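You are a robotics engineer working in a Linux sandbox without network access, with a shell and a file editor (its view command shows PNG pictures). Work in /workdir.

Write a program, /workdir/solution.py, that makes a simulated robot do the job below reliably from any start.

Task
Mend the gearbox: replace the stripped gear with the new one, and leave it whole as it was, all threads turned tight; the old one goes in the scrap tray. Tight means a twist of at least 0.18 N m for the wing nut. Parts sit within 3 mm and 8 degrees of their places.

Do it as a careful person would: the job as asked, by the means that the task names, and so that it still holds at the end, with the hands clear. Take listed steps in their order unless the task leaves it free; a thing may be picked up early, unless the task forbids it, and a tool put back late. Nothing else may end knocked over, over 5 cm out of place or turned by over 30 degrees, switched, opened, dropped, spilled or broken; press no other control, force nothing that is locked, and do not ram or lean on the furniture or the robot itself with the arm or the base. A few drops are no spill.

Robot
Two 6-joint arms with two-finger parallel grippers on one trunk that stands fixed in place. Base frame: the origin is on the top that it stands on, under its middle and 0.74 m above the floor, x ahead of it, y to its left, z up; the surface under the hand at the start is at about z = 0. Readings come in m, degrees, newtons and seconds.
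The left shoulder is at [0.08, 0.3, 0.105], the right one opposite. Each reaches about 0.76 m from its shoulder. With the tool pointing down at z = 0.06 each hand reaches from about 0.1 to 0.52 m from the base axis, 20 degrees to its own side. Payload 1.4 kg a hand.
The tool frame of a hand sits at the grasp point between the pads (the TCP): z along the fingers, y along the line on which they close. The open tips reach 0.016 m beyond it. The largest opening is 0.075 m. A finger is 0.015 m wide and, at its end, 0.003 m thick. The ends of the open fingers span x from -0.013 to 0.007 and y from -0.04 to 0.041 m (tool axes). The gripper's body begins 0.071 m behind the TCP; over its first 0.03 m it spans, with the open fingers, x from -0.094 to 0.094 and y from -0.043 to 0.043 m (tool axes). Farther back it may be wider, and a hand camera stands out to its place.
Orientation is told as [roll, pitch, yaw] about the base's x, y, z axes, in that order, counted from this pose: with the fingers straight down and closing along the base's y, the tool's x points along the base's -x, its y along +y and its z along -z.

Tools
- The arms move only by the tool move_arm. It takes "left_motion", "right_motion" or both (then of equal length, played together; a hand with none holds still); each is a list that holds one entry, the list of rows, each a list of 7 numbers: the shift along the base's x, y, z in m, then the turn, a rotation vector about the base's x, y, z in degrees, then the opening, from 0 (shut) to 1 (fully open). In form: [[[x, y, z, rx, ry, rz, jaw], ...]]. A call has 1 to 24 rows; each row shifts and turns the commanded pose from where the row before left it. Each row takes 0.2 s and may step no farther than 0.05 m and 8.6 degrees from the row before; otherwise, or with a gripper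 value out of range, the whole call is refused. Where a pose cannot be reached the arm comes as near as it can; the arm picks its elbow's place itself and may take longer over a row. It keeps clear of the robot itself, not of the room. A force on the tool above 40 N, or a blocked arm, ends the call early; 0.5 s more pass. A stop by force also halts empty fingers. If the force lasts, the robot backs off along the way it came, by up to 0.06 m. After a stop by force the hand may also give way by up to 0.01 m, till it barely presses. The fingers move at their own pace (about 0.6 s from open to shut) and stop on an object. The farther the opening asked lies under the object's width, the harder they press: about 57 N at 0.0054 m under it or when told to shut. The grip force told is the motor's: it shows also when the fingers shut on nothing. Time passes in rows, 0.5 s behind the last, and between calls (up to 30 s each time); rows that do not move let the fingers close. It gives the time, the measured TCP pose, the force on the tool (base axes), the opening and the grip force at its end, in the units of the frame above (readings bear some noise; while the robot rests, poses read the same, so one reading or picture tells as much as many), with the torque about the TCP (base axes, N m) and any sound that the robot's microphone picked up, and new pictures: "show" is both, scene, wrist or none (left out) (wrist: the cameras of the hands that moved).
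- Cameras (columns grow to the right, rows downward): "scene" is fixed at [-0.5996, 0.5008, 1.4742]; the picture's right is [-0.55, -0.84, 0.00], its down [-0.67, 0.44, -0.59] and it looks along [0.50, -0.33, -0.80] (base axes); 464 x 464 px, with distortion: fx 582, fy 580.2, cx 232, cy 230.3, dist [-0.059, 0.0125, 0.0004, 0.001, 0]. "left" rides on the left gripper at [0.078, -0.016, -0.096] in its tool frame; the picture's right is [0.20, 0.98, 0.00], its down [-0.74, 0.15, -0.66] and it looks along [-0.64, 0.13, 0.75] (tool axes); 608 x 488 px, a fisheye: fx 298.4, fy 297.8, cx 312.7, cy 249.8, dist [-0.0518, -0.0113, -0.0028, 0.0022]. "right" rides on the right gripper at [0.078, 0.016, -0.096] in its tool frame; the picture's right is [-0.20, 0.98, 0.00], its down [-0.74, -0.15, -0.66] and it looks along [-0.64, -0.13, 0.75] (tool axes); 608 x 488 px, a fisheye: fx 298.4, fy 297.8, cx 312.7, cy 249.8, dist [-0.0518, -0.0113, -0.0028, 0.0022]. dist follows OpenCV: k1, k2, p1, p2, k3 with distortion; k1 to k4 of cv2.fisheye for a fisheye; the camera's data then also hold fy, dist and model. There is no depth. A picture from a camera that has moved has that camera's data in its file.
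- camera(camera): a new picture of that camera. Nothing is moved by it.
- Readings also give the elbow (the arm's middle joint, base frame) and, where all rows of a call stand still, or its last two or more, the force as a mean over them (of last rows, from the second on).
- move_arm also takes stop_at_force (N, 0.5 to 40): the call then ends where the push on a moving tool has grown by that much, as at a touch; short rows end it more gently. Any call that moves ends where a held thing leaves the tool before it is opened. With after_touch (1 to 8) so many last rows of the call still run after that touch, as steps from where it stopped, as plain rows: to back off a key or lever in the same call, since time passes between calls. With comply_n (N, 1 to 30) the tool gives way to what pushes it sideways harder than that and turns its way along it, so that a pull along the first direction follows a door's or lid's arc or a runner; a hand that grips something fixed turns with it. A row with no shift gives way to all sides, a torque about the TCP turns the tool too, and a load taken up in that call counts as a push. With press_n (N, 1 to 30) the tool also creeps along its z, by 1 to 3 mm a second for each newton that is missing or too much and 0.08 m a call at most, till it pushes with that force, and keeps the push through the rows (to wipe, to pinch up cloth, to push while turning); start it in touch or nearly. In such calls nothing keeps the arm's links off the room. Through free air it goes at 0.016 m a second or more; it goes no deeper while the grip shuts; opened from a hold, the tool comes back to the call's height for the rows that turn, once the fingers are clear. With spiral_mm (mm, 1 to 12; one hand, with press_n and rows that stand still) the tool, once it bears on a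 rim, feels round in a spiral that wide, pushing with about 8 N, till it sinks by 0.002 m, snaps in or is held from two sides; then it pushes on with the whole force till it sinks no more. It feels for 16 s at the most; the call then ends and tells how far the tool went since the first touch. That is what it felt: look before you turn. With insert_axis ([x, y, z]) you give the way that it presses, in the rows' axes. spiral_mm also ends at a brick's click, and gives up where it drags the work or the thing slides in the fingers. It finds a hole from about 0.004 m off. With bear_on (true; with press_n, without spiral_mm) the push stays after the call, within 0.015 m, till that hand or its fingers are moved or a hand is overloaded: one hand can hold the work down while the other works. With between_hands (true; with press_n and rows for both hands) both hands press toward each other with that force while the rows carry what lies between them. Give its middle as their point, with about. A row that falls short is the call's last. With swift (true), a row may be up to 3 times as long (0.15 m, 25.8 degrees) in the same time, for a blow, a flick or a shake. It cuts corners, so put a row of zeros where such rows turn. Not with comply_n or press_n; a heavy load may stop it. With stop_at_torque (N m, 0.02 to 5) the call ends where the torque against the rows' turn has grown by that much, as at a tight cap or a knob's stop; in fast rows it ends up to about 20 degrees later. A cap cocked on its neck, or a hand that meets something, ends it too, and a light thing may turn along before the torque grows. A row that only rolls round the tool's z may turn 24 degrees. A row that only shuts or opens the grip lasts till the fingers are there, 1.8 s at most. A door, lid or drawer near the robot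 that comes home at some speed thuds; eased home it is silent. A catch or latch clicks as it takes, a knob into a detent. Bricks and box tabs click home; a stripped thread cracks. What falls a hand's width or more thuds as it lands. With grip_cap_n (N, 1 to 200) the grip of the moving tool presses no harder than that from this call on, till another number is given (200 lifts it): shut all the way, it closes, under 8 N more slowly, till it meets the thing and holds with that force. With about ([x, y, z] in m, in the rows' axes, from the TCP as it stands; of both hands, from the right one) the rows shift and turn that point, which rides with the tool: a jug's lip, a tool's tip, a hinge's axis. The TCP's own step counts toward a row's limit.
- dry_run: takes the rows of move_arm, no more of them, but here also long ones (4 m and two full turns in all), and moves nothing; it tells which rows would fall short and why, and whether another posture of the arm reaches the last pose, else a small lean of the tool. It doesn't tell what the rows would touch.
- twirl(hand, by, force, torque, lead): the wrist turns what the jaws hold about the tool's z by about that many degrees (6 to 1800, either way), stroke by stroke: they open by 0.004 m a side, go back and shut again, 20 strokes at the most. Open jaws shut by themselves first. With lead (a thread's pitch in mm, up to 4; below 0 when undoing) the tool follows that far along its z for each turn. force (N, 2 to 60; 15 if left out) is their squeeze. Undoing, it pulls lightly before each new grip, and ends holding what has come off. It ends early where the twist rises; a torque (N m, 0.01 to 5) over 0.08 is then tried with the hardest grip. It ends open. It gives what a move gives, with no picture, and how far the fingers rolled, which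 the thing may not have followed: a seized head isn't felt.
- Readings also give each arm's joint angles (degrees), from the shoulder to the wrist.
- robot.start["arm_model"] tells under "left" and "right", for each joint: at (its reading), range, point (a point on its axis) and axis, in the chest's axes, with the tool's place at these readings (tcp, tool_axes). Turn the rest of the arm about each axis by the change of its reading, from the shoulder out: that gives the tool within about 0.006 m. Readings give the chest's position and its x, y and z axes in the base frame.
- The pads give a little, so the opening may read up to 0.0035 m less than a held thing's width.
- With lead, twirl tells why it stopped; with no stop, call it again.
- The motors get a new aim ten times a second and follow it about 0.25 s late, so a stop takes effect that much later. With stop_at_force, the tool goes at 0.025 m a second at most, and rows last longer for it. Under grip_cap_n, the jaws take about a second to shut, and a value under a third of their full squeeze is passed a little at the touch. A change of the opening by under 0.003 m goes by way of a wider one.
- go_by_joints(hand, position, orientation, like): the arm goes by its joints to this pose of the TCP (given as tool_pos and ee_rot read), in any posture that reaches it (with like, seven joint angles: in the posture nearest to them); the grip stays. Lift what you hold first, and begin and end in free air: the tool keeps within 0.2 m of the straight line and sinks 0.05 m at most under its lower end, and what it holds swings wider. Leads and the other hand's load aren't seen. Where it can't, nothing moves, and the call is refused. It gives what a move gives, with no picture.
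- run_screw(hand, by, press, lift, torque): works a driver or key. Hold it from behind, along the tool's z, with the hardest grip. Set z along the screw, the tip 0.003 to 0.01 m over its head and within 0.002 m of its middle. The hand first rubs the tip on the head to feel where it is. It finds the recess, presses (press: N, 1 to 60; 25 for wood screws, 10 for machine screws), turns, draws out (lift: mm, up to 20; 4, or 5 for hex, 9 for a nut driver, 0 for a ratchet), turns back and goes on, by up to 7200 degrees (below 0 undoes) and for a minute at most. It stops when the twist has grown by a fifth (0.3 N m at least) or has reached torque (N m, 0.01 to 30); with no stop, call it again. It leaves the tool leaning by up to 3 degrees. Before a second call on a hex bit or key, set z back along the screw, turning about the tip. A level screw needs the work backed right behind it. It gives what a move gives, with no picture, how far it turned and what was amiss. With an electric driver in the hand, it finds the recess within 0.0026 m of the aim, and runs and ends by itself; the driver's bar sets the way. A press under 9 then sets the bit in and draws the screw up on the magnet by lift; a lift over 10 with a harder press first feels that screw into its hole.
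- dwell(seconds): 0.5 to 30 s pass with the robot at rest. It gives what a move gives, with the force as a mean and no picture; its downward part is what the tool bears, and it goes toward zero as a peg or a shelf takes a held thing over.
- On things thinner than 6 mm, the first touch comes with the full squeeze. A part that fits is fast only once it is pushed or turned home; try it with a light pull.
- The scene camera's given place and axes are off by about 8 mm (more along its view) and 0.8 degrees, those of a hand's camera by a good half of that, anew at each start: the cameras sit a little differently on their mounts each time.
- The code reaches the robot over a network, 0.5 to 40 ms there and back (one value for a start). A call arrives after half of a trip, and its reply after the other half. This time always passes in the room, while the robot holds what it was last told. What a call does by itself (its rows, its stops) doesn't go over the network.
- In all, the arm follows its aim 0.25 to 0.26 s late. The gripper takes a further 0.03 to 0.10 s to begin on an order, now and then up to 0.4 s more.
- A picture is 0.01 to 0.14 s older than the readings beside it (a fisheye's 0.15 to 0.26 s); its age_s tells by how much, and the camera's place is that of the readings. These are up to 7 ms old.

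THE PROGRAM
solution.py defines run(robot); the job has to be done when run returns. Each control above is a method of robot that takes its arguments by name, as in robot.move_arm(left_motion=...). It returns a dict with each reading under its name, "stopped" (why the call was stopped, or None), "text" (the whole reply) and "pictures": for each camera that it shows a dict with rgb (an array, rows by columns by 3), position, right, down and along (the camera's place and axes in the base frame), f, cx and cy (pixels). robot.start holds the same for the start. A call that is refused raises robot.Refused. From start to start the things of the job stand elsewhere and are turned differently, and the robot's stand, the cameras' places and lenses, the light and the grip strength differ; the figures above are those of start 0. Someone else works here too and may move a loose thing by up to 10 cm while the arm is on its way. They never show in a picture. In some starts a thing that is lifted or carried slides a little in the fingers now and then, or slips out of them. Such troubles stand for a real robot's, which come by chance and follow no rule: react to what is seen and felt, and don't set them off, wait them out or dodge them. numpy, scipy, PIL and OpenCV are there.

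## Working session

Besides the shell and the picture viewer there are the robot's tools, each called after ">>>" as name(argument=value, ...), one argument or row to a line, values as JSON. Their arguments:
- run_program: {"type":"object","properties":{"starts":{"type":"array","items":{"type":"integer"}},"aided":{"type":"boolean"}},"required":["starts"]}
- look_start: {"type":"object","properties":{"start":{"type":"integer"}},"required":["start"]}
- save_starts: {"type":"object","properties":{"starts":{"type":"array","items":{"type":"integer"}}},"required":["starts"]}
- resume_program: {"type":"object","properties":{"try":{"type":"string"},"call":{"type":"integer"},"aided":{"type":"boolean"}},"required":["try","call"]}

Start 0 reads:
time_s: 0.0
left_tool_pos: [0.3974, 0.2938, 0.1169]
left_ee_rot: [-0.7, 0.3, 0.1]
left_force: [-0.8, 0.3, 0.4]
left_moment: [-0.02, -0.01, 0.01]
left_width: 0.0751
left_grasp_force: 0.1
left_joint angles: [0.6, 24.8, 0.0, 76.2, 79.3, 89.3, 0.8]
left_elbow: [0.1911, 0.2989, 0.3448]
right_tool_pos: [0.3987, -0.2951, 0.1241]
right_ee_rot: [0.5, 0.6, -0.2]
right_force: [-0.6, -0.4, -0.6]
right_moment: [0.01, 0.0, -0.03]
right_width: 0.0751
right_grasp_force: 0.0
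right_joint angles: [0.5, 25.5, 0.0, 73.5, 81.5, 89.4, 0.7]
right_elbow: [0.194, -0.2991, 0.3431]
chest position: [0.0001, 0.0, 0.1052]
chest axes: [[1.0, 0.0, 0.0], [0.0, 1.0, 0.0], [0.0, 0.0, 1.0]]
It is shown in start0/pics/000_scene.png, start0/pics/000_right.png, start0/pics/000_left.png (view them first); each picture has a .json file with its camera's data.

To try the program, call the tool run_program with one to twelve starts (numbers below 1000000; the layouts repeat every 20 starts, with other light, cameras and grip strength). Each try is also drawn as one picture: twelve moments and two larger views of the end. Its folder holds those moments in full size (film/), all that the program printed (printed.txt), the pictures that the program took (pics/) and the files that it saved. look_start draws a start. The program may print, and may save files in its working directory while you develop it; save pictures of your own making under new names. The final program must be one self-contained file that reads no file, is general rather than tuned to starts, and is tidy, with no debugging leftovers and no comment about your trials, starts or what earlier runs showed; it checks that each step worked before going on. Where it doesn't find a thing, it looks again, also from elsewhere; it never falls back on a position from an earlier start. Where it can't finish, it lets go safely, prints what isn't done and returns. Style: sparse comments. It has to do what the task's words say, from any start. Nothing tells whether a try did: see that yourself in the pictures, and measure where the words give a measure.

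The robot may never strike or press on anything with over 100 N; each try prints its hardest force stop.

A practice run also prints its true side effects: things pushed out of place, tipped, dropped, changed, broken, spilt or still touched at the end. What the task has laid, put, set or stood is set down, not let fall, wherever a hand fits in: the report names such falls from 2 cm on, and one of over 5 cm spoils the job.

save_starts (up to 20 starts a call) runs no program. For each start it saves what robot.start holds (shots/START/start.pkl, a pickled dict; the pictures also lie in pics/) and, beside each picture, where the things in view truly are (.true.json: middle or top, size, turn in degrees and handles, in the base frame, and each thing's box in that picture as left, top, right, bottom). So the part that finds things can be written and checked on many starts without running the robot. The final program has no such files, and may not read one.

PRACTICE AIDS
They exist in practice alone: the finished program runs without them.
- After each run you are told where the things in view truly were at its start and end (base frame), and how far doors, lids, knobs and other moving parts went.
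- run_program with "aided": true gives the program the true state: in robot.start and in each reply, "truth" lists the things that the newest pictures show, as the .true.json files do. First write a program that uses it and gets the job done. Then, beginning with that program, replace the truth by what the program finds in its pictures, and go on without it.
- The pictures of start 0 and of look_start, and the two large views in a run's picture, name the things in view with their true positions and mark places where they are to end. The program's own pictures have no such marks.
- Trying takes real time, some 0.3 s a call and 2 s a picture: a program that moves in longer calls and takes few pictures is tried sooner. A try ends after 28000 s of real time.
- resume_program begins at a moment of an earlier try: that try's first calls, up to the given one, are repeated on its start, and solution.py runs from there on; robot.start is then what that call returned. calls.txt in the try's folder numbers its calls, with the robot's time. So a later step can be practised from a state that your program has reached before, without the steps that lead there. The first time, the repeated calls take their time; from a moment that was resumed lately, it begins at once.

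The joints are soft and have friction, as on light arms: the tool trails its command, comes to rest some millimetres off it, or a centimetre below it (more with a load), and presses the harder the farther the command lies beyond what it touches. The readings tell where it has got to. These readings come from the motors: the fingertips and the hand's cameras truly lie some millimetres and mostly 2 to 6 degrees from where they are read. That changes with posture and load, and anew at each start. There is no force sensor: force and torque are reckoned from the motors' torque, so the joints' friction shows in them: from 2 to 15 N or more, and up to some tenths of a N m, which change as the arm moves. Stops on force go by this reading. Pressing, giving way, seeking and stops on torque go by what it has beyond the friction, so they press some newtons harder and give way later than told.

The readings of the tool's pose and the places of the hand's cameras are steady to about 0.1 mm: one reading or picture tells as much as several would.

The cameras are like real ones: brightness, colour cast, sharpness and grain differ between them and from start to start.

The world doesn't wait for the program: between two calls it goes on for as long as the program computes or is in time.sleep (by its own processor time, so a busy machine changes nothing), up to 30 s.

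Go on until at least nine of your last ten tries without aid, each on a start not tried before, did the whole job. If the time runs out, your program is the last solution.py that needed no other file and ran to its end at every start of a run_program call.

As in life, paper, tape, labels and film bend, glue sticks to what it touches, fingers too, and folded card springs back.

```bash
cd /workdir; ls -laR . | head -50; cat start0/pics/*.json; nproc; python3 -V; pip list 2>/dev/null
```

```text
.:
total 16
drwxr-xr-x  4 agent agent 4096 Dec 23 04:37 .
drwxr-xr-x 22 root  root  4096 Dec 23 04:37 ..
drwxr-xr-x  2 agent agent 4096 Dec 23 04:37 pics
drwxr-xr-x  3 agent agent 4096 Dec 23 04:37 start0

./pics:
total 8
drwxr-xr-x 2 agent agent 4096 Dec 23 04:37 .
drwxr-xr-x 4 agent agent 4096 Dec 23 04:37 ..

./start0:
total 12
drwxr-xr-x 3 agent agent 4096 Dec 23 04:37 .
drwxr-xr-x 4 agent agent 4096 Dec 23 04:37 ..
drwxr-xr-x 2 agent agent 4096 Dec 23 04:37 pics

./start0/pics:
total 1064
drwxr-xr-x 2 agent agent   4096 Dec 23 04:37 .
drwxr-xr-x 3 agent agent   4096 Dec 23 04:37 ..
-rw-r--r-- 1 agent agent    273 Jan  1  1970 000_left.json
-rw-r--r-- 1 agent agent 384027 Jan  1  1970 000_left.png
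-rw-r--r-- 1 agent agent    275 Jan  1  1970 000_right.json
-rw-r--r-- 1 agent agent 412768 Jan  1  1970 000_right.png
-rw-r--r-- 1 agent agent    275 Jan  1  1970 000_scene.json
-rw-r--r-- 1 agent agent 266727 Jan  1  1970 000_scene.png
{"position": [0.32, 0.2778, 0.2127], "right": [-0.2047, 0.9788, -0.0099], "down": [0.741, 0.1615, 0.6517], "along": [0.6395, 0.126, -0.7584], "f": 298.4, "cx": 312.7, "cy": 249.8, "fy": 297.8, "dist": [-0.0518, -0.0113, -0.0028, 0.0022], "model": "fisheye", "age_s": 0.218}{"position": [0.3215, -0.2788, 0.2215], "right": [0.2068, 0.9784, 0.0085], "down": [0.744, -0.163, 0.6479], "along": [0.6353, -0.1277, -0.7616], "f": 298.4, "cx": 312.7, "cy": 249.8, "fy": 297.8, "dist": [-0.0518, -0.0113, -0.0028, 0.0022], "model": "fisheye", "age_s": 0.19}{"position": [-0.5996, 0.5008, 1.4742], "right": [-0.5468, -0.8373, 0.0], "down": [-0.6731, 0.4396, -0.5947], "along": [0.4979, -0.3252, -0.804], "f": 582.0, "cx": 232.0, "cy": 230.3, "fy": 580.2, "dist": [-0.059, 0.0125, 0.0004, 0.001, 0], "model": "radial", "age_s": 0.047}2
Python 3.13.15
```

View /workdir/start0/pics/000_scene.png

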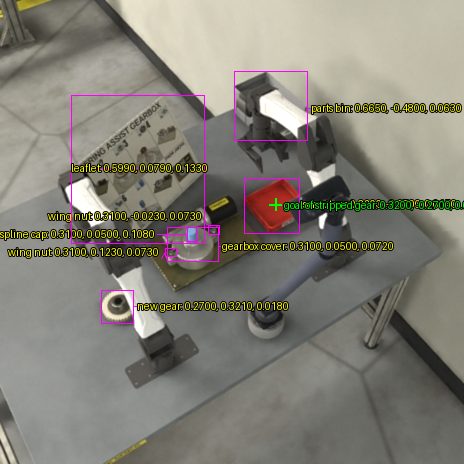

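View /workdir/start0/pics/000_right.png

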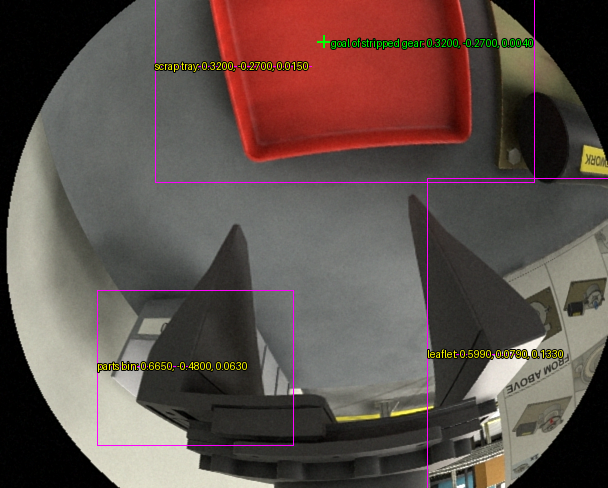

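View /workdir/start0/pics/000_left.png

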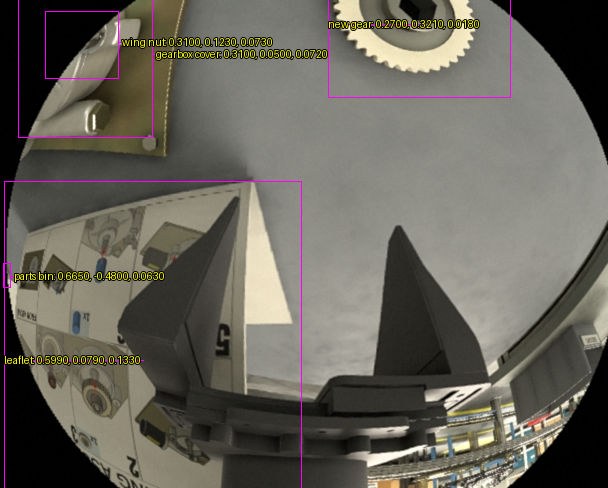

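>>> save_starts(
  starts=[0,1,2,3,4,5,6,7,8,9,10,11,12,13,14,15,16,17,18,19],
)

```text
shots/0: start.pkl, pics/000_scene.true.json, pics/000_right.true.json, pics/000_left.true.json
shots/1: start.pkl, pics/000_scene.true.json, pics/000_right.true.json, pics/000_left.true.json
shots/2: start.pkl, pics/000_scene.true.json, pics/000_right.true.json, pics/000_left.true.json
shots/3: start.pkl, pics/000_scene.true.json, pics/000_right.true.json, pics/000_left.true.json
shots/4: start.pkl, pics/000_scene.true.json, pics/000_right.true.json, pics/000_left.true.json
shots/5: start.pkl, pics/000_scene.true.json, pics/000_right.true.json, pics/000_left.true.json
shots/6: start.pkl, pics/000_scene.true.json, pics/000_right.true.json, pics/000_left.true.json
shots/7: start.pkl, pics/000_scene.true.json, pics/000_right.true.json, pics/000_left.true.json
shots/8: start.pkl, pics/000_scene.true.json, pics/000_right.true.json, pics/000_left.true.json
shots/9: start.pkl, pics/000_scene.true.json, pics/000_right.true.json, pics/000_left.true.json
shots/10: start.pkl, pics/000_scene.true.json, pics/000_right.true.json, pics/000_left.true.json
shots/11: start.pkl, pics/000_scene.true.json, pics/000_right.true.json, pics/000_left.true.json
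shots/12: start.pkl, pics/000_scene.true.json, pics/000_right.true.json, pics/000_left.true.json
shots/13: start.pkl, pics/000_scene.true.json, pics/000_right.true.json, pics/000_left.true.json
shots/14: start.pkl, pics/000_scene.true.json, pics/000_right.true.json, pics/000_left.true.json
shots/15: start.pkl, pics/000_scene.true.json, pics/000_right.true.json, pics/000_left.true.json
shots/16: start.pkl, pics/000_scene.true.json, pics/000_right.true.json, pics/000_left.true.json
shots/17: start.pkl, pics/000_scene.true.json, pics/000_right.true.json, pics/000_left.true.json
shots/18: start.pkl, pics/000_scene.true.json, pics/000_right.true.json, pics/000_left.true.json
shots/19: start.pkl, pics/000_scene.true.json, pics/000_right.true.json, pics/000_left.true.json
```

>>> look_start(
  start=1,
)

```text
time_s: 0.0
left_tool_pos: [0.3971, 0.2936, 0.1179]
left_ee_rot: [-0.6, 0.3, 0.0]
left_force: [-0.9, -1.1, 0.7]
left_moment: [-0.03, 0.0, 0.03]
left_width: 0.0751
left_grasp_force: 0.1
left_joint angles: [0.7, 24.6, 0.0, 76.2, 79.4, 89.4, 0.6]
left_elbow: [0.1901, 0.2979, 0.345]
right_tool_pos: [0.3975, -0.294, 0.1251]
right_ee_rot: [0.7, 0.7, -0.2]
right_force: [-0.5, -0.2, -0.4]
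right_moment: [0.04, 0.0, -0.01]
right_width: 0.0751
right_grasp_force: 0.1
right_joint angles: [0.6, 25.3, 0.0, 73.6, 81.7, 89.3, 0.7]
right_elbow: [0.193, -0.299, 0.344]
chest position: [0.0001, 0.0001, 0.105]
chest axes: [[1.0, 0.0, 0.0], [0.0, 1.0, 0.0], [0.0, 0.0, 1.0]]
pictures: runs/002_start1/pics/000_scene.png, runs/002_start1/pics/000_right.png, runs/002_start1/pics/000_left.png
```

```bash
cd /workdir; ls -R shots/0 runs; cat shots/0/pics/000_scene.true.json; echo; cat shots/0/pics/000_left.true.json; echo; python3 -c "
import pickle
d=pickle.load(open('shots/0/start.pkl','rb'))
for k,v in d.items():
    if k=='pictures':
        for c,p in v.items(): print(c,{a:(b if a!='rgb' else b.shape) for a,b in p.items()})
    else: print(k,':',v)
"; python3 -c "import cv2,scipy,numpy,PIL;print(cv2.__version__,scipy.__version__,numpy.__version__,PIL.__version__)"; python3 -c "import matplotlib"; free -g
```

```text
runs:
002_start1

runs/002_start1:
pics

runs/002_start1/pics:
000_left.json
000_left.png
000_right.json
000_right.png
000_scene.json
000_scene.png

shots/0:
pics
start.pkl

shots/0/pics:
000_left.json
000_left.png
000_left.true.json
000_right.json
000_right.png
000_right.true.json
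000_scene.json
000_scene.png
000_scene.true.json
{"time_s": 0.0, "things": [{"name": "new gear", "centre": [0.27, 0.321, 0.018], "size": [0.1, 0.098, 0.036], "yaw": 151.0, "tilt": 0, "foot_top_z": [0.0, 0.036], "box": [101, 290, 133, 323]}, {"name": "gearbox cover", "centre": [0.31, 0.05, 0.072], "size": [0.17, 0.122, 0.031], "yaw": -90.0, "tilt": 0, "foot_top_z": [0.056, 0.087], "box": [167, 227, 218, 261]}, {"name": "wing nut", "centre": [0.31, 0.123, 0.073], "size": [0.038, 0.016, 0.02], "yaw": -90.0, "tilt": 0, "foot_top_z": [0.063, 0.083], "box": [165, 248, 176, 256]}, {"name": "wing nut", "centre": [0.31, -0.023, 0.073], "size": [0.038, 0.016, 0.02], "yaw": -90.0, "tilt": 0, "foot_top_z": [0.063, 0.083], "box": [208, 225, 219, 234]}, {"name": "spline cap", "centre": [0.31, 0.05, 0.108], "size": [0.027, 0.027, 0.032], "yaw": -90.0, "tilt": 0, "foot_top_z": [0.092, 0.124], "box": [187, 227, 196, 241]}, {"name": "scrap tray", "top": [0.32, -0.27, 0.004], "size": [0.152, 0.142], "yaw": -90.0}, {"name": "scrap tray", "centre": [0.32, -0.27, 0.015], "size": [0.16, 0.15, 0.03], "yaw": -90.0, "tilt": 0, "foot_top_z": [0.0, 0.03], "box": [244, 178, 299, 233]}, {"name": "leaflet", "centre": [0.599, 0.079, 0.133], "size": [0.42, 0.193, 0.265], "yaw": -70.0, "tilt": 0, "foot_top_z": [0.0, 0.265], "box": [71, 95, 204, 243]}, {"name": "parts bin", "centre": [0.665, -0.48, 0.063], "size": [0.15, 0.235, 0.125], "yaw": -88.0, "tilt": 0, "foot_top_z": [0.0, 0.125], "handles": [[0.551, -0.484, 0.065]], "box": [234, 71, 307, 140]}]}
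{"time_s": 0.0, "things": [{"name": "new gear", "centre": [0.27, 0.321, 0.018], "size": [0.1, 0.098, 0.036], "yaw": 151.0, "tilt": 0, "foot_top_z": [0.0, 0.036], "box": [328, -54, 510, 97]}, {"name": "gearbox cover", "centre": [0.31, 0.05, 0.072], "size": [0.17, 0.122, 0.031], "yaw": -90.0, "tilt": 0, "foot_top_z": [0.056, 0.087], "box": [18, -27, 152, 137]}, {"name": "wing nut", "centre": [0.31, 0.123, 0.073], "size": [0.038, 0.016, 0.02], "yaw": -90.0, "tilt": 0, "foot_top_z": [0.063, 0.083], "box": [45, 11, 118, 78]}, {"name": "wing nut", "centre": [0.31, -0.023, 0.073], "size": [0.038, 0.016, 0.02], "yaw": -90.0, "tilt": 0, "foot_top_z": [0.063, 0.083]}, {"name": "spline cap", "centre": [0.31, 0.05, 0.108], "size": [0.027, 0.027, 0.032], "yaw": -90.0, "tilt": 0, "foot_top_z": [0.092, 0.124]}, {"name": "scrap tray", "top": [0.32, -0.27, 0.004], "size": [0.152, 0.142], "yaw": -90.0}, {"name": "scrap tray", "centre": [0.32, -0.27, 0.015], "size": [0.16, 0.15, 0.03], "yaw": -90.0, "tilt": 0, "foot_top_z": [0.0, 0.03]}, {"name": "leaflet", "centre": [0.599, 0.079, 0.133], "size": [0.42, 0.193, 0.265], "yaw": -70.0, "tilt": 0, "foot_top_z": [0.0, 0.265], "box": [4, 181, 301, 539]}, {"name": "parts bin", "centre": [0.665, -0.48, 0.063], "size": [0.15, 0.235, 0.125], "yaw": -88.0, "tilt": 0, "foot_top_z": [0.0, 0.125], "handles": [[0.551, -0.484, 0.065]], "box": [3, 263, 10, 287]}]}
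stopped : None
text : time_s: 0.0
left_tool_pos: [0.3974, 0.2938, 0.1169]
left_ee_rot: [-0.7, 0.3, 0.1]
left_force: [-0.8, 0.3, 0.4]
left_moment: [-0.02, -0.01, 0.01]
left_width: 0.0751
left_grasp_force: 0.1
left_joint angles: [0.6, 24.8, 0.0, 76.2, 79.3, 89.3, 0.8]
left_elbow: [0.1911, 0.2989, 0.3448]
right_tool_pos: [0.3987, -0.2951, 0.1241]
right_ee_rot: [0.5, 0.6, -0.2]
right_force: [-0.6, -0.4, -0.6]
right_moment: [0.01, 0.0, -0.03]
right_width: 0.0751
right_grasp_force: 0.0
right_joint angles: [0.5, 25.5, 0.0, 73.5, 81.5, 89.4, 0.7]
right_elbow: [0.194, -0.2991, 0.3431]
chest position: [0.0001, 0.0, 0.1052]
chest axes: [[1.0, 0.0, 0.0], [0.0, 1.0, 0.0], [0.0, 0.0, 1.0]]
time_s : 0.0
left_tool_pos : [0.3974, 0.2938, 0.1169]
left_ee_rot : [-0.7, 0.3, 0.1]
left_force : [-0.8, 0.3, 0.4]
left_moment : [-0.02, -0.01, 0.01]
left_width : 0.0751
left_grasp_force : 0.1
left_joint angles : [0.6, 24.8, 0.0, 76.2, 79.3, 89.3, 0.8]
left_elbow : [0.1911, 0.2989, 0.3448]
right_tool_pos : [0.3987, -0.2951, 0.1241]
right_ee_rot : [0.5, 0.6, -0.2]
right_force : [-0.6, -0.4, -0.6]
right_moment : [0.01, 0.0, -0.03]
right_width : 0.0751
right_grasp_force : 0.0
right_joint angles : [0.5, 25.5, 0.0, 73.5, 81.5, 89.4, 0.7]
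right_elbow : [0.194, -0.2991, 0.3431]
chest position : [0.0001, 0.0, 0.1052]
chest axes : [[1.0, 0.0, 0.0], [0.0, 1.0, 0.0], [0.0, 0.0, 1.0]]
scene {'position': array([-0.5996,  0.5008,  1.4742]), 'right': array([-0.5468, -0.8373,  0.    ]), 'down': array([-0.6731,  0.4396, -0.5947]), 'along': array([ 0.4979, -0.3252, -0.804 ]), 'f': 582.0, 'cx': 232.0, 'cy': 230.3, 'fy': 580.2, 'dist': array([-0.059 ,  0.0125,  0.0004,  0.001 ,  0.    ]), 'model': 'radial', 'age_s': 0.047, 'rgb': (464, 464, 3)}
right {'position': array([ 0.3215, -0.2788,  0.2215]), 'right': array([0.2068, 0.9784, 0.0085]), 'down': array([ 0.744 , -0.163 ,  0.6479]), 'along': array([ 0.6353, -0.1277, -0.7616]), 'f': 298.4, 'cx': 312.7, 'cy': 249.8, 'fy': 297.8, 'dist': array([-0.0518, -0.0113, -0.0028,  0.0022]), 'model': 'fisheye', 'age_s': 0.19, 'rgb': (488, 608, 3)}
left {'position': array([0.32  , 0.2778, 0.2127]), 'right': array([-0.2047,  0.9788, -0.0099]), 'down': array([0.741 , 0.1615, 0.6517]), 'along': array([ 0.6395,  0.126 , -0.7584]), 'f': 298.4, 'cx': 312.7, 'cy': 249.8, 'fy': 297.8, 'dist': array([-0.0518, -0.0113, -0.0028,  0.0022]), 'model': 'fisheye', 'age_s': 0.218, 'rgb': (488, 608, 3)}
arm_model : {'left': {'at': [0.62, 24.79, 0.0, 76.18, 79.31, 89.31, 0.77], 'range': [[-148.0, 173.0], [-88.0, 118.0], [0.0, 0.0], [2.0, 175.0], [-88.0, 88.0], [2.0, 178.0], [-118.0, 118.0]], 'point': [[0.06, 0.3, -0.0409], [0.08, 0.2998, 0.0], [0.08, 0.2998, 0.0], [0.1907, 0.2986, 0.2397], [0.4426, 0.2958, 0.252], [0.4818, 0.2954, 0.1778], [0.4421, 0.2954, 0.1427]], 'axis': [[0.0, 0.0, -1.0], [0.0109, 0.9999, 0.0], [0.0, 0.0, 0.0], [0.0109, 0.9999, 0.0], [0.0109, 0.9999, 0.0], [0.9999, -0.0109, -0.0049], [0.0051, 0.012, 0.9999]], 'slides': [False, False, False, False, False, False, False], 'tcp': [0.3974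, 0.2937, 0.0119], 'tool_axes': [[-1.0, -0.0026, 0.0051], [-0.0026, 0.9999, -0.012], [-0.0051, -0.012, -0.9999]]}, 'right': {'at': [0.47, 25.5, 0.0, 73.55, 81.52, 89.45, 0.66], 'range': [[-148.0, 173.0], [-88.0, 118.0], [0.0, 0.0], [2.0, 175.0], [-88.0, 88.0], [2.0, 178.0], [-118.0, 118.0]], 'point': [[0.06, -0.3, -0.0409], [0.08, -0.2998, 0.0], [0.08, -0.2998, 0.0], [0.1936, -0.2989, 0.2383], [0.445, -0.2968, 0.2591], [0.4838, -0.2965, 0.1847], [0.4439, -0.2965, 0.1498]], 'axis': [[0.0, 0.0, 1.0], [-0.0083, 1.0, 0.0], [0.0, 0.0, 0.0], [-0.0083, 1.0, 0.0], [-0.0083, 1.0, 0.0], [-0.9999, -0.0083, 0.0099], [-0.01, 0.0096, -0.9999]], 'slides': [False, False, False, False, False, False, False], 'tcp': [0.3986, -0.2951, 0.0192], 'tool_axes': [[-0.9999, 0.0033, 0.01], [0.0034, 0.9999, 0.0096], [-0.01, 0.0096, -0.9999]]}}
4.12.0 1.16.1 2.3.5 12.3.0
               total        used        free      shared  buff/cache   available
Mem:               3           0           3           0           0           3
Swap:              0           0           0Traceback (most recent call last):
  File "<string>", line 1, in <module>
    import matplotlib
ModuleNotFoundError: No module named 'matplotlib'
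```

View /workdir/runs/002_start1/pics/000_scene.png

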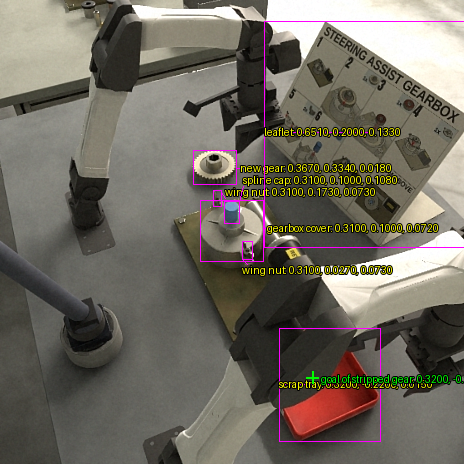

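```bash
cd /workdir; cat > lay.py <<'E'
import json,pickle,numpy as np,cv2
ims=[]
for s in range(20):
    d=pickle.load(open(f'shots/{s}/start.pkl','rb'))
    t=json.load(open(f'shots/{s}/pics/000_scene.true.json'))['things']
    p=d['pictures']['scene']
    print(s,'cam',p['position'],p['f'],p['rgb'].shape, 'wrist',d['pictures']['left']['rgb'].shape,d['pictures']['left']['f'],d['pictures']['left']['model'], d['left_tool_pos'],d['right_tool_pos'])
    for x in t:
        if 'centre' in x: print('    ',x['name'],x['centre'],x['size'],x['yaw'])
    ims.append(cv2.resize(p['rgb'][:,:,::-1],(464,464)))
for k in range(2):
    m=np.vstack([np.hstack((ims+ims[:4])[k*12+4*r:k*12+4*r+4]) for r in range(3)])
    cv2.imwrite(f'/tmp/m{k}.png',m)
E
python3 lay.py
```

```text
0 cam [-0.5996  0.5008  1.4742] 582.0 (464, 464, 3) wrist (488, 608, 3) 298.4 fisheye [0.3974, 0.2938, 0.1169] [0.3987, -0.2951, 0.1241]
     new gear [0.27, 0.321, 0.018] [0.1, 0.098, 0.036] 151.0
     gearbox cover [0.31, 0.05, 0.072] [0.17, 0.122, 0.031] -90.0
     wing nut [0.31, 0.123, 0.073] [0.038, 0.016, 0.02] -90.0
     wing nut [0.31, -0.023, 0.073] [0.038, 0.016, 0.02] -90.0
     spline cap [0.31, 0.05, 0.108] [0.027, 0.027, 0.032] -90.0
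     scrap tray [0.32, -0.27, 0.015] [0.16, 0.15, 0.03] -90.0
     leaflet [0.599, 0.079, 0.133] [0.42, 0.193, 0.265] -70.0
     parts bin [0.665, -0.48, 0.063] [0.15, 0.235, 0.125] -88.0
1 cam [ 0.0519 -0.4969  0.8051] 510.7 (464, 464, 3) wrist (488, 608, 3) 298.4 fisheye [0.3971, 0.2936, 0.1179] [0.3975, -0.294, 0.1251]
     new gear [0.367, 0.334, 0.018] [0.1, 0.098, 0.036] 166.0
     gearbox cover [0.31, 0.1, 0.072] [0.17, 0.122, 0.031] -90.0
     wing nut [0.31, 0.173, 0.073] [0.038, 0.016, 0.02] -90.0
     wing nut [0.31, 0.027, 0.073] [0.038, 0.016, 0.02] -90.0
     spline cap [0.31, 0.1, 0.108] [0.027, 0.027, 0.032] -90.0
     scrap tray [0.32, -0.22, 0.015] [0.16, 0.15, 0.03] -90.0
     leaflet [0.651, 0.2, 0.133] [0.42, 0.193, 0.265] -82.0
     parts bin [0.665, -0.43, 0.063] [0.15, 0.235, 0.125] -88.0
2 cam [ 0.0523 -0.1584  0.9854] 451.7 (464, 464, 3) wrist (488, 608, 3) 298.4 fisheye [0.3978, 0.2938, 0.113] [0.3982, -0.2949, 0.1248]
     new gear [0.371, 0.293, 0.018] [0.1, 0.098, 0.036] 7.0
     gearbox cover [0.31, 0.1, 0.072] [0.17, 0.122, 0.031] -90.0
     wing nut [0.31, 0.173, 0.073] [0.038, 0.016, 0.02] -90.0
     wing nut [0.31, 0.027, 0.073] [0.038, 0.016, 0.02] -90.0
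     spline cap [0.31, 0.1, 0.108] [0.027, 0.027, 0.032] -90.0
     scrap tray [0.32, -0.22, 0.015] [0.16, 0.15, 0.03] -90.0
     parts bin [0.665, -0.43, 0.063] [0.15, 0.235, 0.125] -88.0
     leaflet [0.617, 0.052, 0.133] [0.42, 0.193, 0.265] -98.0
3 cam [0.1336 0.1116 1.1013] 368.4 (464, 464, 3) wrist (488, 608, 3) 298.4 fisheye [0.398, 0.2945, 0.1178] [0.3977, -0.2946, 0.1253]
     new gear [0.197, 0.381, 0.018] [0.1, 0.098, 0.036] 158.0
     gearbox cover [0.36, 0.1, 0.072] [0.17, 0.122, 0.031] -90.0
     wing nut [0.36, 0.173, 0.073] [0.038, 0.016, 0.02] -90.0
     wing nut [0.36, 0.027, 0.073] [0.038, 0.016, 0.02] -90.0
     spline cap [0.36, 0.1, 0.108] [0.027, 0.027, 0.032] -90.0
     scrap tray [0.37, -0.22, 0.015] [0.16, 0.15, 0.03] -90.0
     parts bin [0.715, -0.43, 0.063] [0.15, 0.235, 0.125] -88.0
     leaflet [0.668, -0.025, 0.133] [0.42, 0.193, 0.265] -94.0
4 cam [-0.2981  0.5129  1.2057] 582.0 (464, 464, 3) wrist (488, 608, 3) 298.4 fisheye [0.3974, 0.2941, 0.1083] [0.3974, -0.2945, 0.1244]
     new gear [0.166, 0.222, 0.018] [0.1, 0.098, 0.036] 91.0
     gearbox cover [0.31, -0.05, 0.072] [0.17, 0.122, 0.031] -90.0
     wing nut [0.31, 0.023, 0.073] [0.038, 0.016, 0.02] -90.0
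     wing nut [0.31, -0.123, 0.073] [0.038, 0.016, 0.02] -90.0
     spline cap [0.31, -0.05, 0.108] [0.027, 0.027, 0.032] -90.0
     scrap tray [0.32, -0.37, 0.015] [0.16, 0.15, 0.03] -90.0
     leaflet [0.564, -0.121, 0.133] [0.42, 0.193, 0.265] -86.0
     parts bin [0.665, -0.58, 0.063] [0.15, 0.235, 0.125] -88.0
5 cam [0.083  0.8493 0.4053] 440.1 (464, 464, 3) wrist (488, 608, 3) 298.4 fisheye [0.3981, 0.2936, 0.1171] [0.3978, -0.2942, 0.1248]
     new gear [0.248, 0.303, 0.018] [0.1, 0.098, 0.036] -165.0
     gearbox cover [0.26, 0.1, 0.072] [0.17, 0.122, 0.031] -90.0
     wing nut [0.26, 0.173, 0.073] [0.038, 0.016, 0.02] -90.0
     wing nut [0.26, 0.027, 0.073] [0.038, 0.016, 0.02] -90.0
     spline cap [0.26, 0.1, 0.108] [0.027, 0.027, 0.032] -90.0
     scrap tray [0.27, -0.22, 0.015] [0.16, 0.15, 0.03] -90.0
     leaflet [0.57, 0.202, 0.133] [0.42, 0.193, 0.265] -85.0
     parts bin [0.615, -0.43, 0.063] [0.15, 0.235, 0.125] -88.0
6 cam [-0.3867  0.6432  1.0173] 582.0 (464, 464, 3) wrist (488, 608, 3) 298.4 fisheye [0.3966, 0.2938, 0.1157] [0.398, -0.2947, 0.1249]
     new gear [0.265, 0.279, 0.018] [0.1, 0.098, 0.036] -6.0
     gearbox cover [0.26, 0.0, 0.072] [0.17, 0.122, 0.031] -90.0
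     wing nut [0.26, 0.073, 0.073] [0.038, 0.016, 0.02] -90.0
     wing nut [0.26, -0.073, 0.073] [0.038, 0.016, 0.02] -90.0
     spline cap [0.26, 0.0, 0.108] [0.027, 0.027, 0.032] -90.0
     scrap tray [0.27, -0.32, 0.015] [0.16, 0.15, 0.03] -90.0
     leaflet [0.554, -0.058, 0.133] [0.42, 0.193, 0.265] -87.0
     parts bin [0.615, -0.53, 0.063] [0.15, 0.235, 0.125] -88.0
7 cam [-0.1508  0.2723  0.8714] 457.4 (464, 464, 3) wrist (488, 608, 3) 298.4 fisheye [0.3973, 0.2945, 0.1174] [0.398, -0.2945, 0.1248]
     new gear [0.305, 0.205, 0.018] [0.1, 0.098, 0.036] -171.0
     gearbox cover [0.31, 0.0, 0.072] [0.17, 0.122, 0.031] -90.0
     wing nut [0.31, 0.073, 0.073] [0.038, 0.016, 0.02] -90.0
     wing nut [0.31, -0.073, 0.073] [0.038, 0.016, 0.02] -90.0
     spline cap [0.31, 0.0, 0.108] [0.027, 0.027, 0.032] -90.0
     scrap tray [0.32, -0.32, 0.015] [0.16, 0.15, 0.03] -90.0
     leaflet [0.596, -0.135, 0.133] [0.42, 0.193, 0.265] -83.0
     parts bin [0.665, -0.53, 0.063] [0.15, 0.235, 0.125] -88.0
8 cam [-0.0543 -0.4745  0.7501] 525.6 (464, 464, 3) wrist (488, 608, 3) 298.4 fisheye [0.3972, 0.294, 0.1171] [0.3982, -0.294, 0.1249]
     new gear [0.437, 0.369, 0.018] [0.1, 0.098, 0.036] 110.0
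     gearbox cover [0.36, 0.1, 0.072] [0.17, 0.122, 0.031] -90.0
     wing nut [0.36, 0.173, 0.073] [0.038, 0.016, 0.02] -90.0
     wing nut [0.36, 0.027, 0.073] [0.038, 0.016, 0.02] -90.0
     spline cap [0.36, 0.1, 0.108] [0.027, 0.027, 0.032] -90.0
     scrap tray [0.37, -0.22, 0.015] [0.16, 0.15, 0.03] -90.0
     leaflet [0.685, 0.073, 0.133] [0.42, 0.193, 0.265] -84.0
     parts bin [0.715, -0.43, 0.063] [0.15, 0.235, 0.125] -88.0
9 cam [-0.1461 -0.011   1.3699] 576.2 (464, 464, 3) wrist (488, 608, 3) 298.4 fisheye [0.3985, 0.2942, 0.1178] [0.3977, -0.2946, 0.1245]
     new gear [0.263, 0.416, 0.018] [0.1, 0.098, 0.036] 9.0
     gearbox cover [0.36, 0.1, 0.072] [0.17, 0.122, 0.031] -90.0
     wing nut [0.36, 0.173, 0.073] [0.038, 0.016, 0.02] -90.0
     wing nut [0.36, 0.027, 0.073] [0.038, 0.016, 0.02] -90.0
     spline cap [0.36, 0.1, 0.108] [0.027, 0.027, 0.032] -90.0
     scrap tray [0.37, -0.22, 0.015] [0.16, 0.15, 0.03] -90.0
     parts bin [0.715, -0.43, 0.063] [0.15, 0.235, 0.125] -88.0
     leaflet [0.659, -0.029, 0.133] [0.42, 0.193, 0.265] -79.0
10 cam [0.115  0.6918 1.1499] 582.0 (464, 464, 3) wrist (488, 608, 3) 298.4 fisheye [0.3975, 0.2939, 0.1175] [0.3978, -0.2951, 0.1249]
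     new gear [0.26, 0.182, 0.018] [0.1, 0.098, 0.036] 27.0
     gearbox cover [0.31, -0.05, 0.072] [0.17, 0.122, 0.031] -90.0
     wing nut [0.31, 0.023, 0.073] [0.038, 0.016, 0.02] -90.0
     wing nut [0.31, -0.123, 0.073] [0.038, 0.016, 0.02] -90.0
     spline cap [0.31, -0.05, 0.108] [0.027, 0.027, 0.032] -90.0
     scrap tray [0.32, -0.37, 0.015] [0.16, 0.15, 0.03] -90.0
     leaflet [0.631, -0.196, 0.133] [0.42, 0.193, 0.265] -102.0
     parts bin [0.665, -0.58, 0.063] [0.15, 0.235, 0.125] -88.0
11 cam [-0.0508 -0.3628  1.3536] 582.0 (464, 464, 3) wrist (488, 608, 3) 298.4 fisheye [0.3977, 0.294, 0.1111] [0.3987, -0.294, 0.124]
     new gear [0.313, 0.246, 0.018] [0.1, 0.098, 0.036] 108.0
     gearbox cover [0.31, -0.05, 0.072] [0.17, 0.122, 0.031] -90.0
     wing nut [0.31, 0.023, 0.073] [0.038, 0.016, 0.02] -90.0
     wing nut [0.31, -0.123, 0.073] [0.038, 0.016, 0.02] -90.0
     spline cap [0.31, -0.05, 0.108] [0.027, 0.027, 0.032] -90.0
     scrap tray [0.32, -0.37, 0.015] [0.16, 0.15, 0.03] -90.0
     leaflet [0.605, -0.002, 0.133] [0.42, 0.193, 0.265] -80.0
     parts bin [0.665, -0.58, 0.063] [0.15, 0.235, 0.125] -88.0
12 cam [-0.1821 -0.2799  0.869 ] 497.3 (464, 464, 3) wrist (488, 608, 3) 298.4 fisheye [0.3974, 0.2944, 0.1171] [0.3973, -0.2949, 0.1251]
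     new gear [0.376, 0.345, 0.018] [0.1, 0.098, 0.036] 30.0
     gearbox cover [0.31, 0.1, 0.072] [0.17, 0.122, 0.031] -90.0
     wing nut [0.31, 0.173, 0.073] [0.038, 0.016, 0.02] -90.0
     wing nut [0.31, 0.027, 0.073] [0.038, 0.016, 0.02] -90.0
     spline cap [0.31, 0.1, 0.108] [0.027, 0.027, 0.032] -90.0
     scrap tray [0.32, -0.22, 0.015] [0.16, 0.15, 0.03] -90.0
     parts bin [0.665, -0.43, 0.063] [0.15, 0.235, 0.125] -88.0
     leaflet [0.563, -0.007, 0.133] [0.42, 0.193, 0.265] -96.0
13 cam [ 0.0854 -0.0976  1.044 ] 478.0 (464, 464, 3) wrist (488, 608, 3) 298.4 fisheye [0.3973, 0.2938, 0.1181] [0.3979, -0.2947, 0.1255]
     new gear [0.364, 0.242, 0.018] [0.1, 0.098, 0.036] -126.0
     gearbox cover [0.31, 0.0, 0.072] [0.17, 0.122, 0.031] -90.0
     wing nut [0.31, 0.073, 0.073] [0.038, 0.016, 0.02] -90.0
     wing nut [0.31, -0.073, 0.073] [0.038, 0.016, 0.02] -90.0
     spline cap [0.31, 0.0, 0.108] [0.027, 0.027, 0.032] -90.0
     scrap tray [0.32, -0.32, 0.015] [0.16, 0.15, 0.03] -90.0
     leaflet [0.61, -0.101, 0.133] [0.42, 0.193, 0.265] -83.0
     parts bin [0.665, -0.53, 0.063] [0.15, 0.235, 0.125] -88.0
14 cam [ 0.0658 -0.4916  0.8349] 483.0 (464, 464, 3) wrist (488, 608, 3) 298.4 fisheye [0.3983, 0.2942, 0.1174] [0.398, -0.2937, 0.1252]
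     new gear [0.271, 0.335, 0.018] [0.1, 0.098, 0.036] -62.0
     gearbox cover [0.26, 0.1, 0.072] [0.17, 0.122, 0.031] -90.0
     wing nut [0.26, 0.173, 0.073] [0.038, 0.016, 0.02] -90.0
     wing nut [0.26, 0.027, 0.073] [0.038, 0.016, 0.02] -90.0
     spline cap [0.26, 0.1, 0.108] [0.027, 0.027, 0.032] -90.0
     scrap tray [0.27, -0.22, 0.015] [0.16, 0.15, 0.03] -90.0
     parts bin [0.615, -0.43, 0.063] [0.15, 0.235, 0.125] -88.0
     leaflet [0.598, 0.065, 0.133] [0.42, 0.193, 0.265] -81.0
15 cam [ 0.1438 -0.0492  1.0338] 427.3 (464, 464, 3) wrist (488, 608, 3) 298.4 fisheye [0.3974, 0.2941, 0.1172] [0.3982, -0.2935, 0.1247]
     new gear [0.287, 0.319, 0.018] [0.1, 0.098, 0.036] 177.0
     gearbox cover [0.36, 0.1, 0.072] [0.17, 0.122, 0.031] -90.0
     wing nut [0.36, 0.173, 0.073] [0.038, 0.016, 0.02] -90.0
     wing nut [0.36, 0.027, 0.073] [0.038, 0.016, 0.02] -90.0
     spline cap [0.36, 0.1, 0.108] [0.027, 0.027, 0.032] -90.0
     scrap tray [0.37, -0.22, 0.015] [0.16, 0.15, 0.03] -90.0
     parts bin [0.715, -0.43, 0.063] [0.15, 0.235, 0.125] -88.0
     leaflet [0.684, 0.042, 0.133] [0.42, 0.193, 0.265] -78.0
16 cam [ 0.0339 -0.0045  1.0297] 461.3 (464, 464, 3) wrist (488, 608, 3) 298.4 fisheye [0.3968, 0.2943, 0.1173] [0.3982, -0.295, 0.1252]
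     new gear [0.369, 0.275, 0.018] [0.1, 0.098, 0.036] -149.0
     gearbox cover [0.31, 0.05, 0.072] [0.17, 0.122, 0.031] -90.0
     wing nut [0.31, 0.123, 0.073] [0.038, 0.016, 0.02] -90.0
     wing nut [0.31, -0.023, 0.073] [0.038, 0.016, 0.02] -90.0
     spline cap [0.31, 0.05, 0.108] [0.027, 0.027, 0.032] -90.0
     scrap tray [0.32, -0.27, 0.015] [0.16, 0.15, 0.03] -90.0
     leaflet [0.604, 0.031, 0.133] [0.42, 0.193, 0.265] -92.0
     parts bin [0.665, -0.48, 0.063] [0.15, 0.235, 0.125] -88.0
17 cam [0.1658 0.7787 0.3963] 487.1 (464, 464, 3) wrist (488, 608, 3) 298.4 fisheye [0.3977, 0.2939, 0.1193] [0.3981, -0.2946, 0.1244]
     new gear [0.279, 0.184, 0.018] [0.1, 0.098, 0.036] -111.0
     gearbox cover [0.26, 0.0, 0.072] [0.17, 0.122, 0.031] -90.0
     wing nut [0.26, 0.073, 0.073] [0.038, 0.016, 0.02] -90.0
     spline cap [0.26, 0.0, 0.108] [0.027, 0.027, 0.032] -90.0
     scrap tray [0.27, -0.32, 0.015] [0.16, 0.15, 0.03] -90.0
     leaflet [0.565, 0.012, 0.133] [0.42, 0.193, 0.265] -94.0
     parts bin [0.615, -0.53, 0.063] [0.15, 0.235, 0.125] -88.0
18 cam [ 0.0217 -0.1018  1.04  ] 405.7 (464, 464, 3) wrist (488, 608, 3) 298.4 fisheye [0.3971, 0.2944, 0.1235] [0.396, -0.2941, 0.1274]
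     new gear [0.231, 0.348, 0.018] [0.1, 0.098, 0.036] 31.0
     gearbox cover [0.26, 0.1, 0.072] [0.17, 0.122, 0.031] -90.0
     wing nut [0.26, 0.173, 0.073] [0.038, 0.016, 0.02] -90.0
     wing nut [0.26, 0.027, 0.073] [0.038, 0.016, 0.02] -90.0
     spline cap [0.26, 0.1, 0.108] [0.027, 0.027, 0.032] -90.0
     scrap tray [0.27, -0.22, 0.015] [0.16, 0.15, 0.03] -90.0
     parts bin [0.615, -0.43, 0.063] [0.15, 0.235, 0.125] -88.0
     leaflet [0.557, 0.041, 0.133] [0.42, 0.193, 0.265] -87.0
19 cam [0.0577 0.0134 1.0183] 438.9 (464, 464, 3) wrist (488, 608, 3) 298.4 fisheye [0.3973, 0.294, 0.1178] [0.3971, -0.295, 0.1249]
     new gear [0.245, 0.218, 0.018] [0.1, 0.098, 0.036] 155.0
     gearbox cover [0.31, 0.05, 0.072] [0.17, 0.122, 0.031] -90.0
     wing nut [0.31, 0.123, 0.073] [0.038, 0.016, 0.02] -90.0
     wing nut [0.31, -0.023, 0.073] [0.038, 0.016, 0.02] -90.0
     spline cap [0.31, 0.05, 0.108] [0.027, 0.027, 0.032] -90.0
     scrap tray [0.32, -0.27, 0.015] [0.16, 0.15, 0.03] -90.0
     leaflet [0.635, -0.076, 0.133] [0.42, 0.193, 0.265] -82.0
     parts bin [0.665, -0.48, 0.063] [0.15, 0.235, 0.125] -88.0
```

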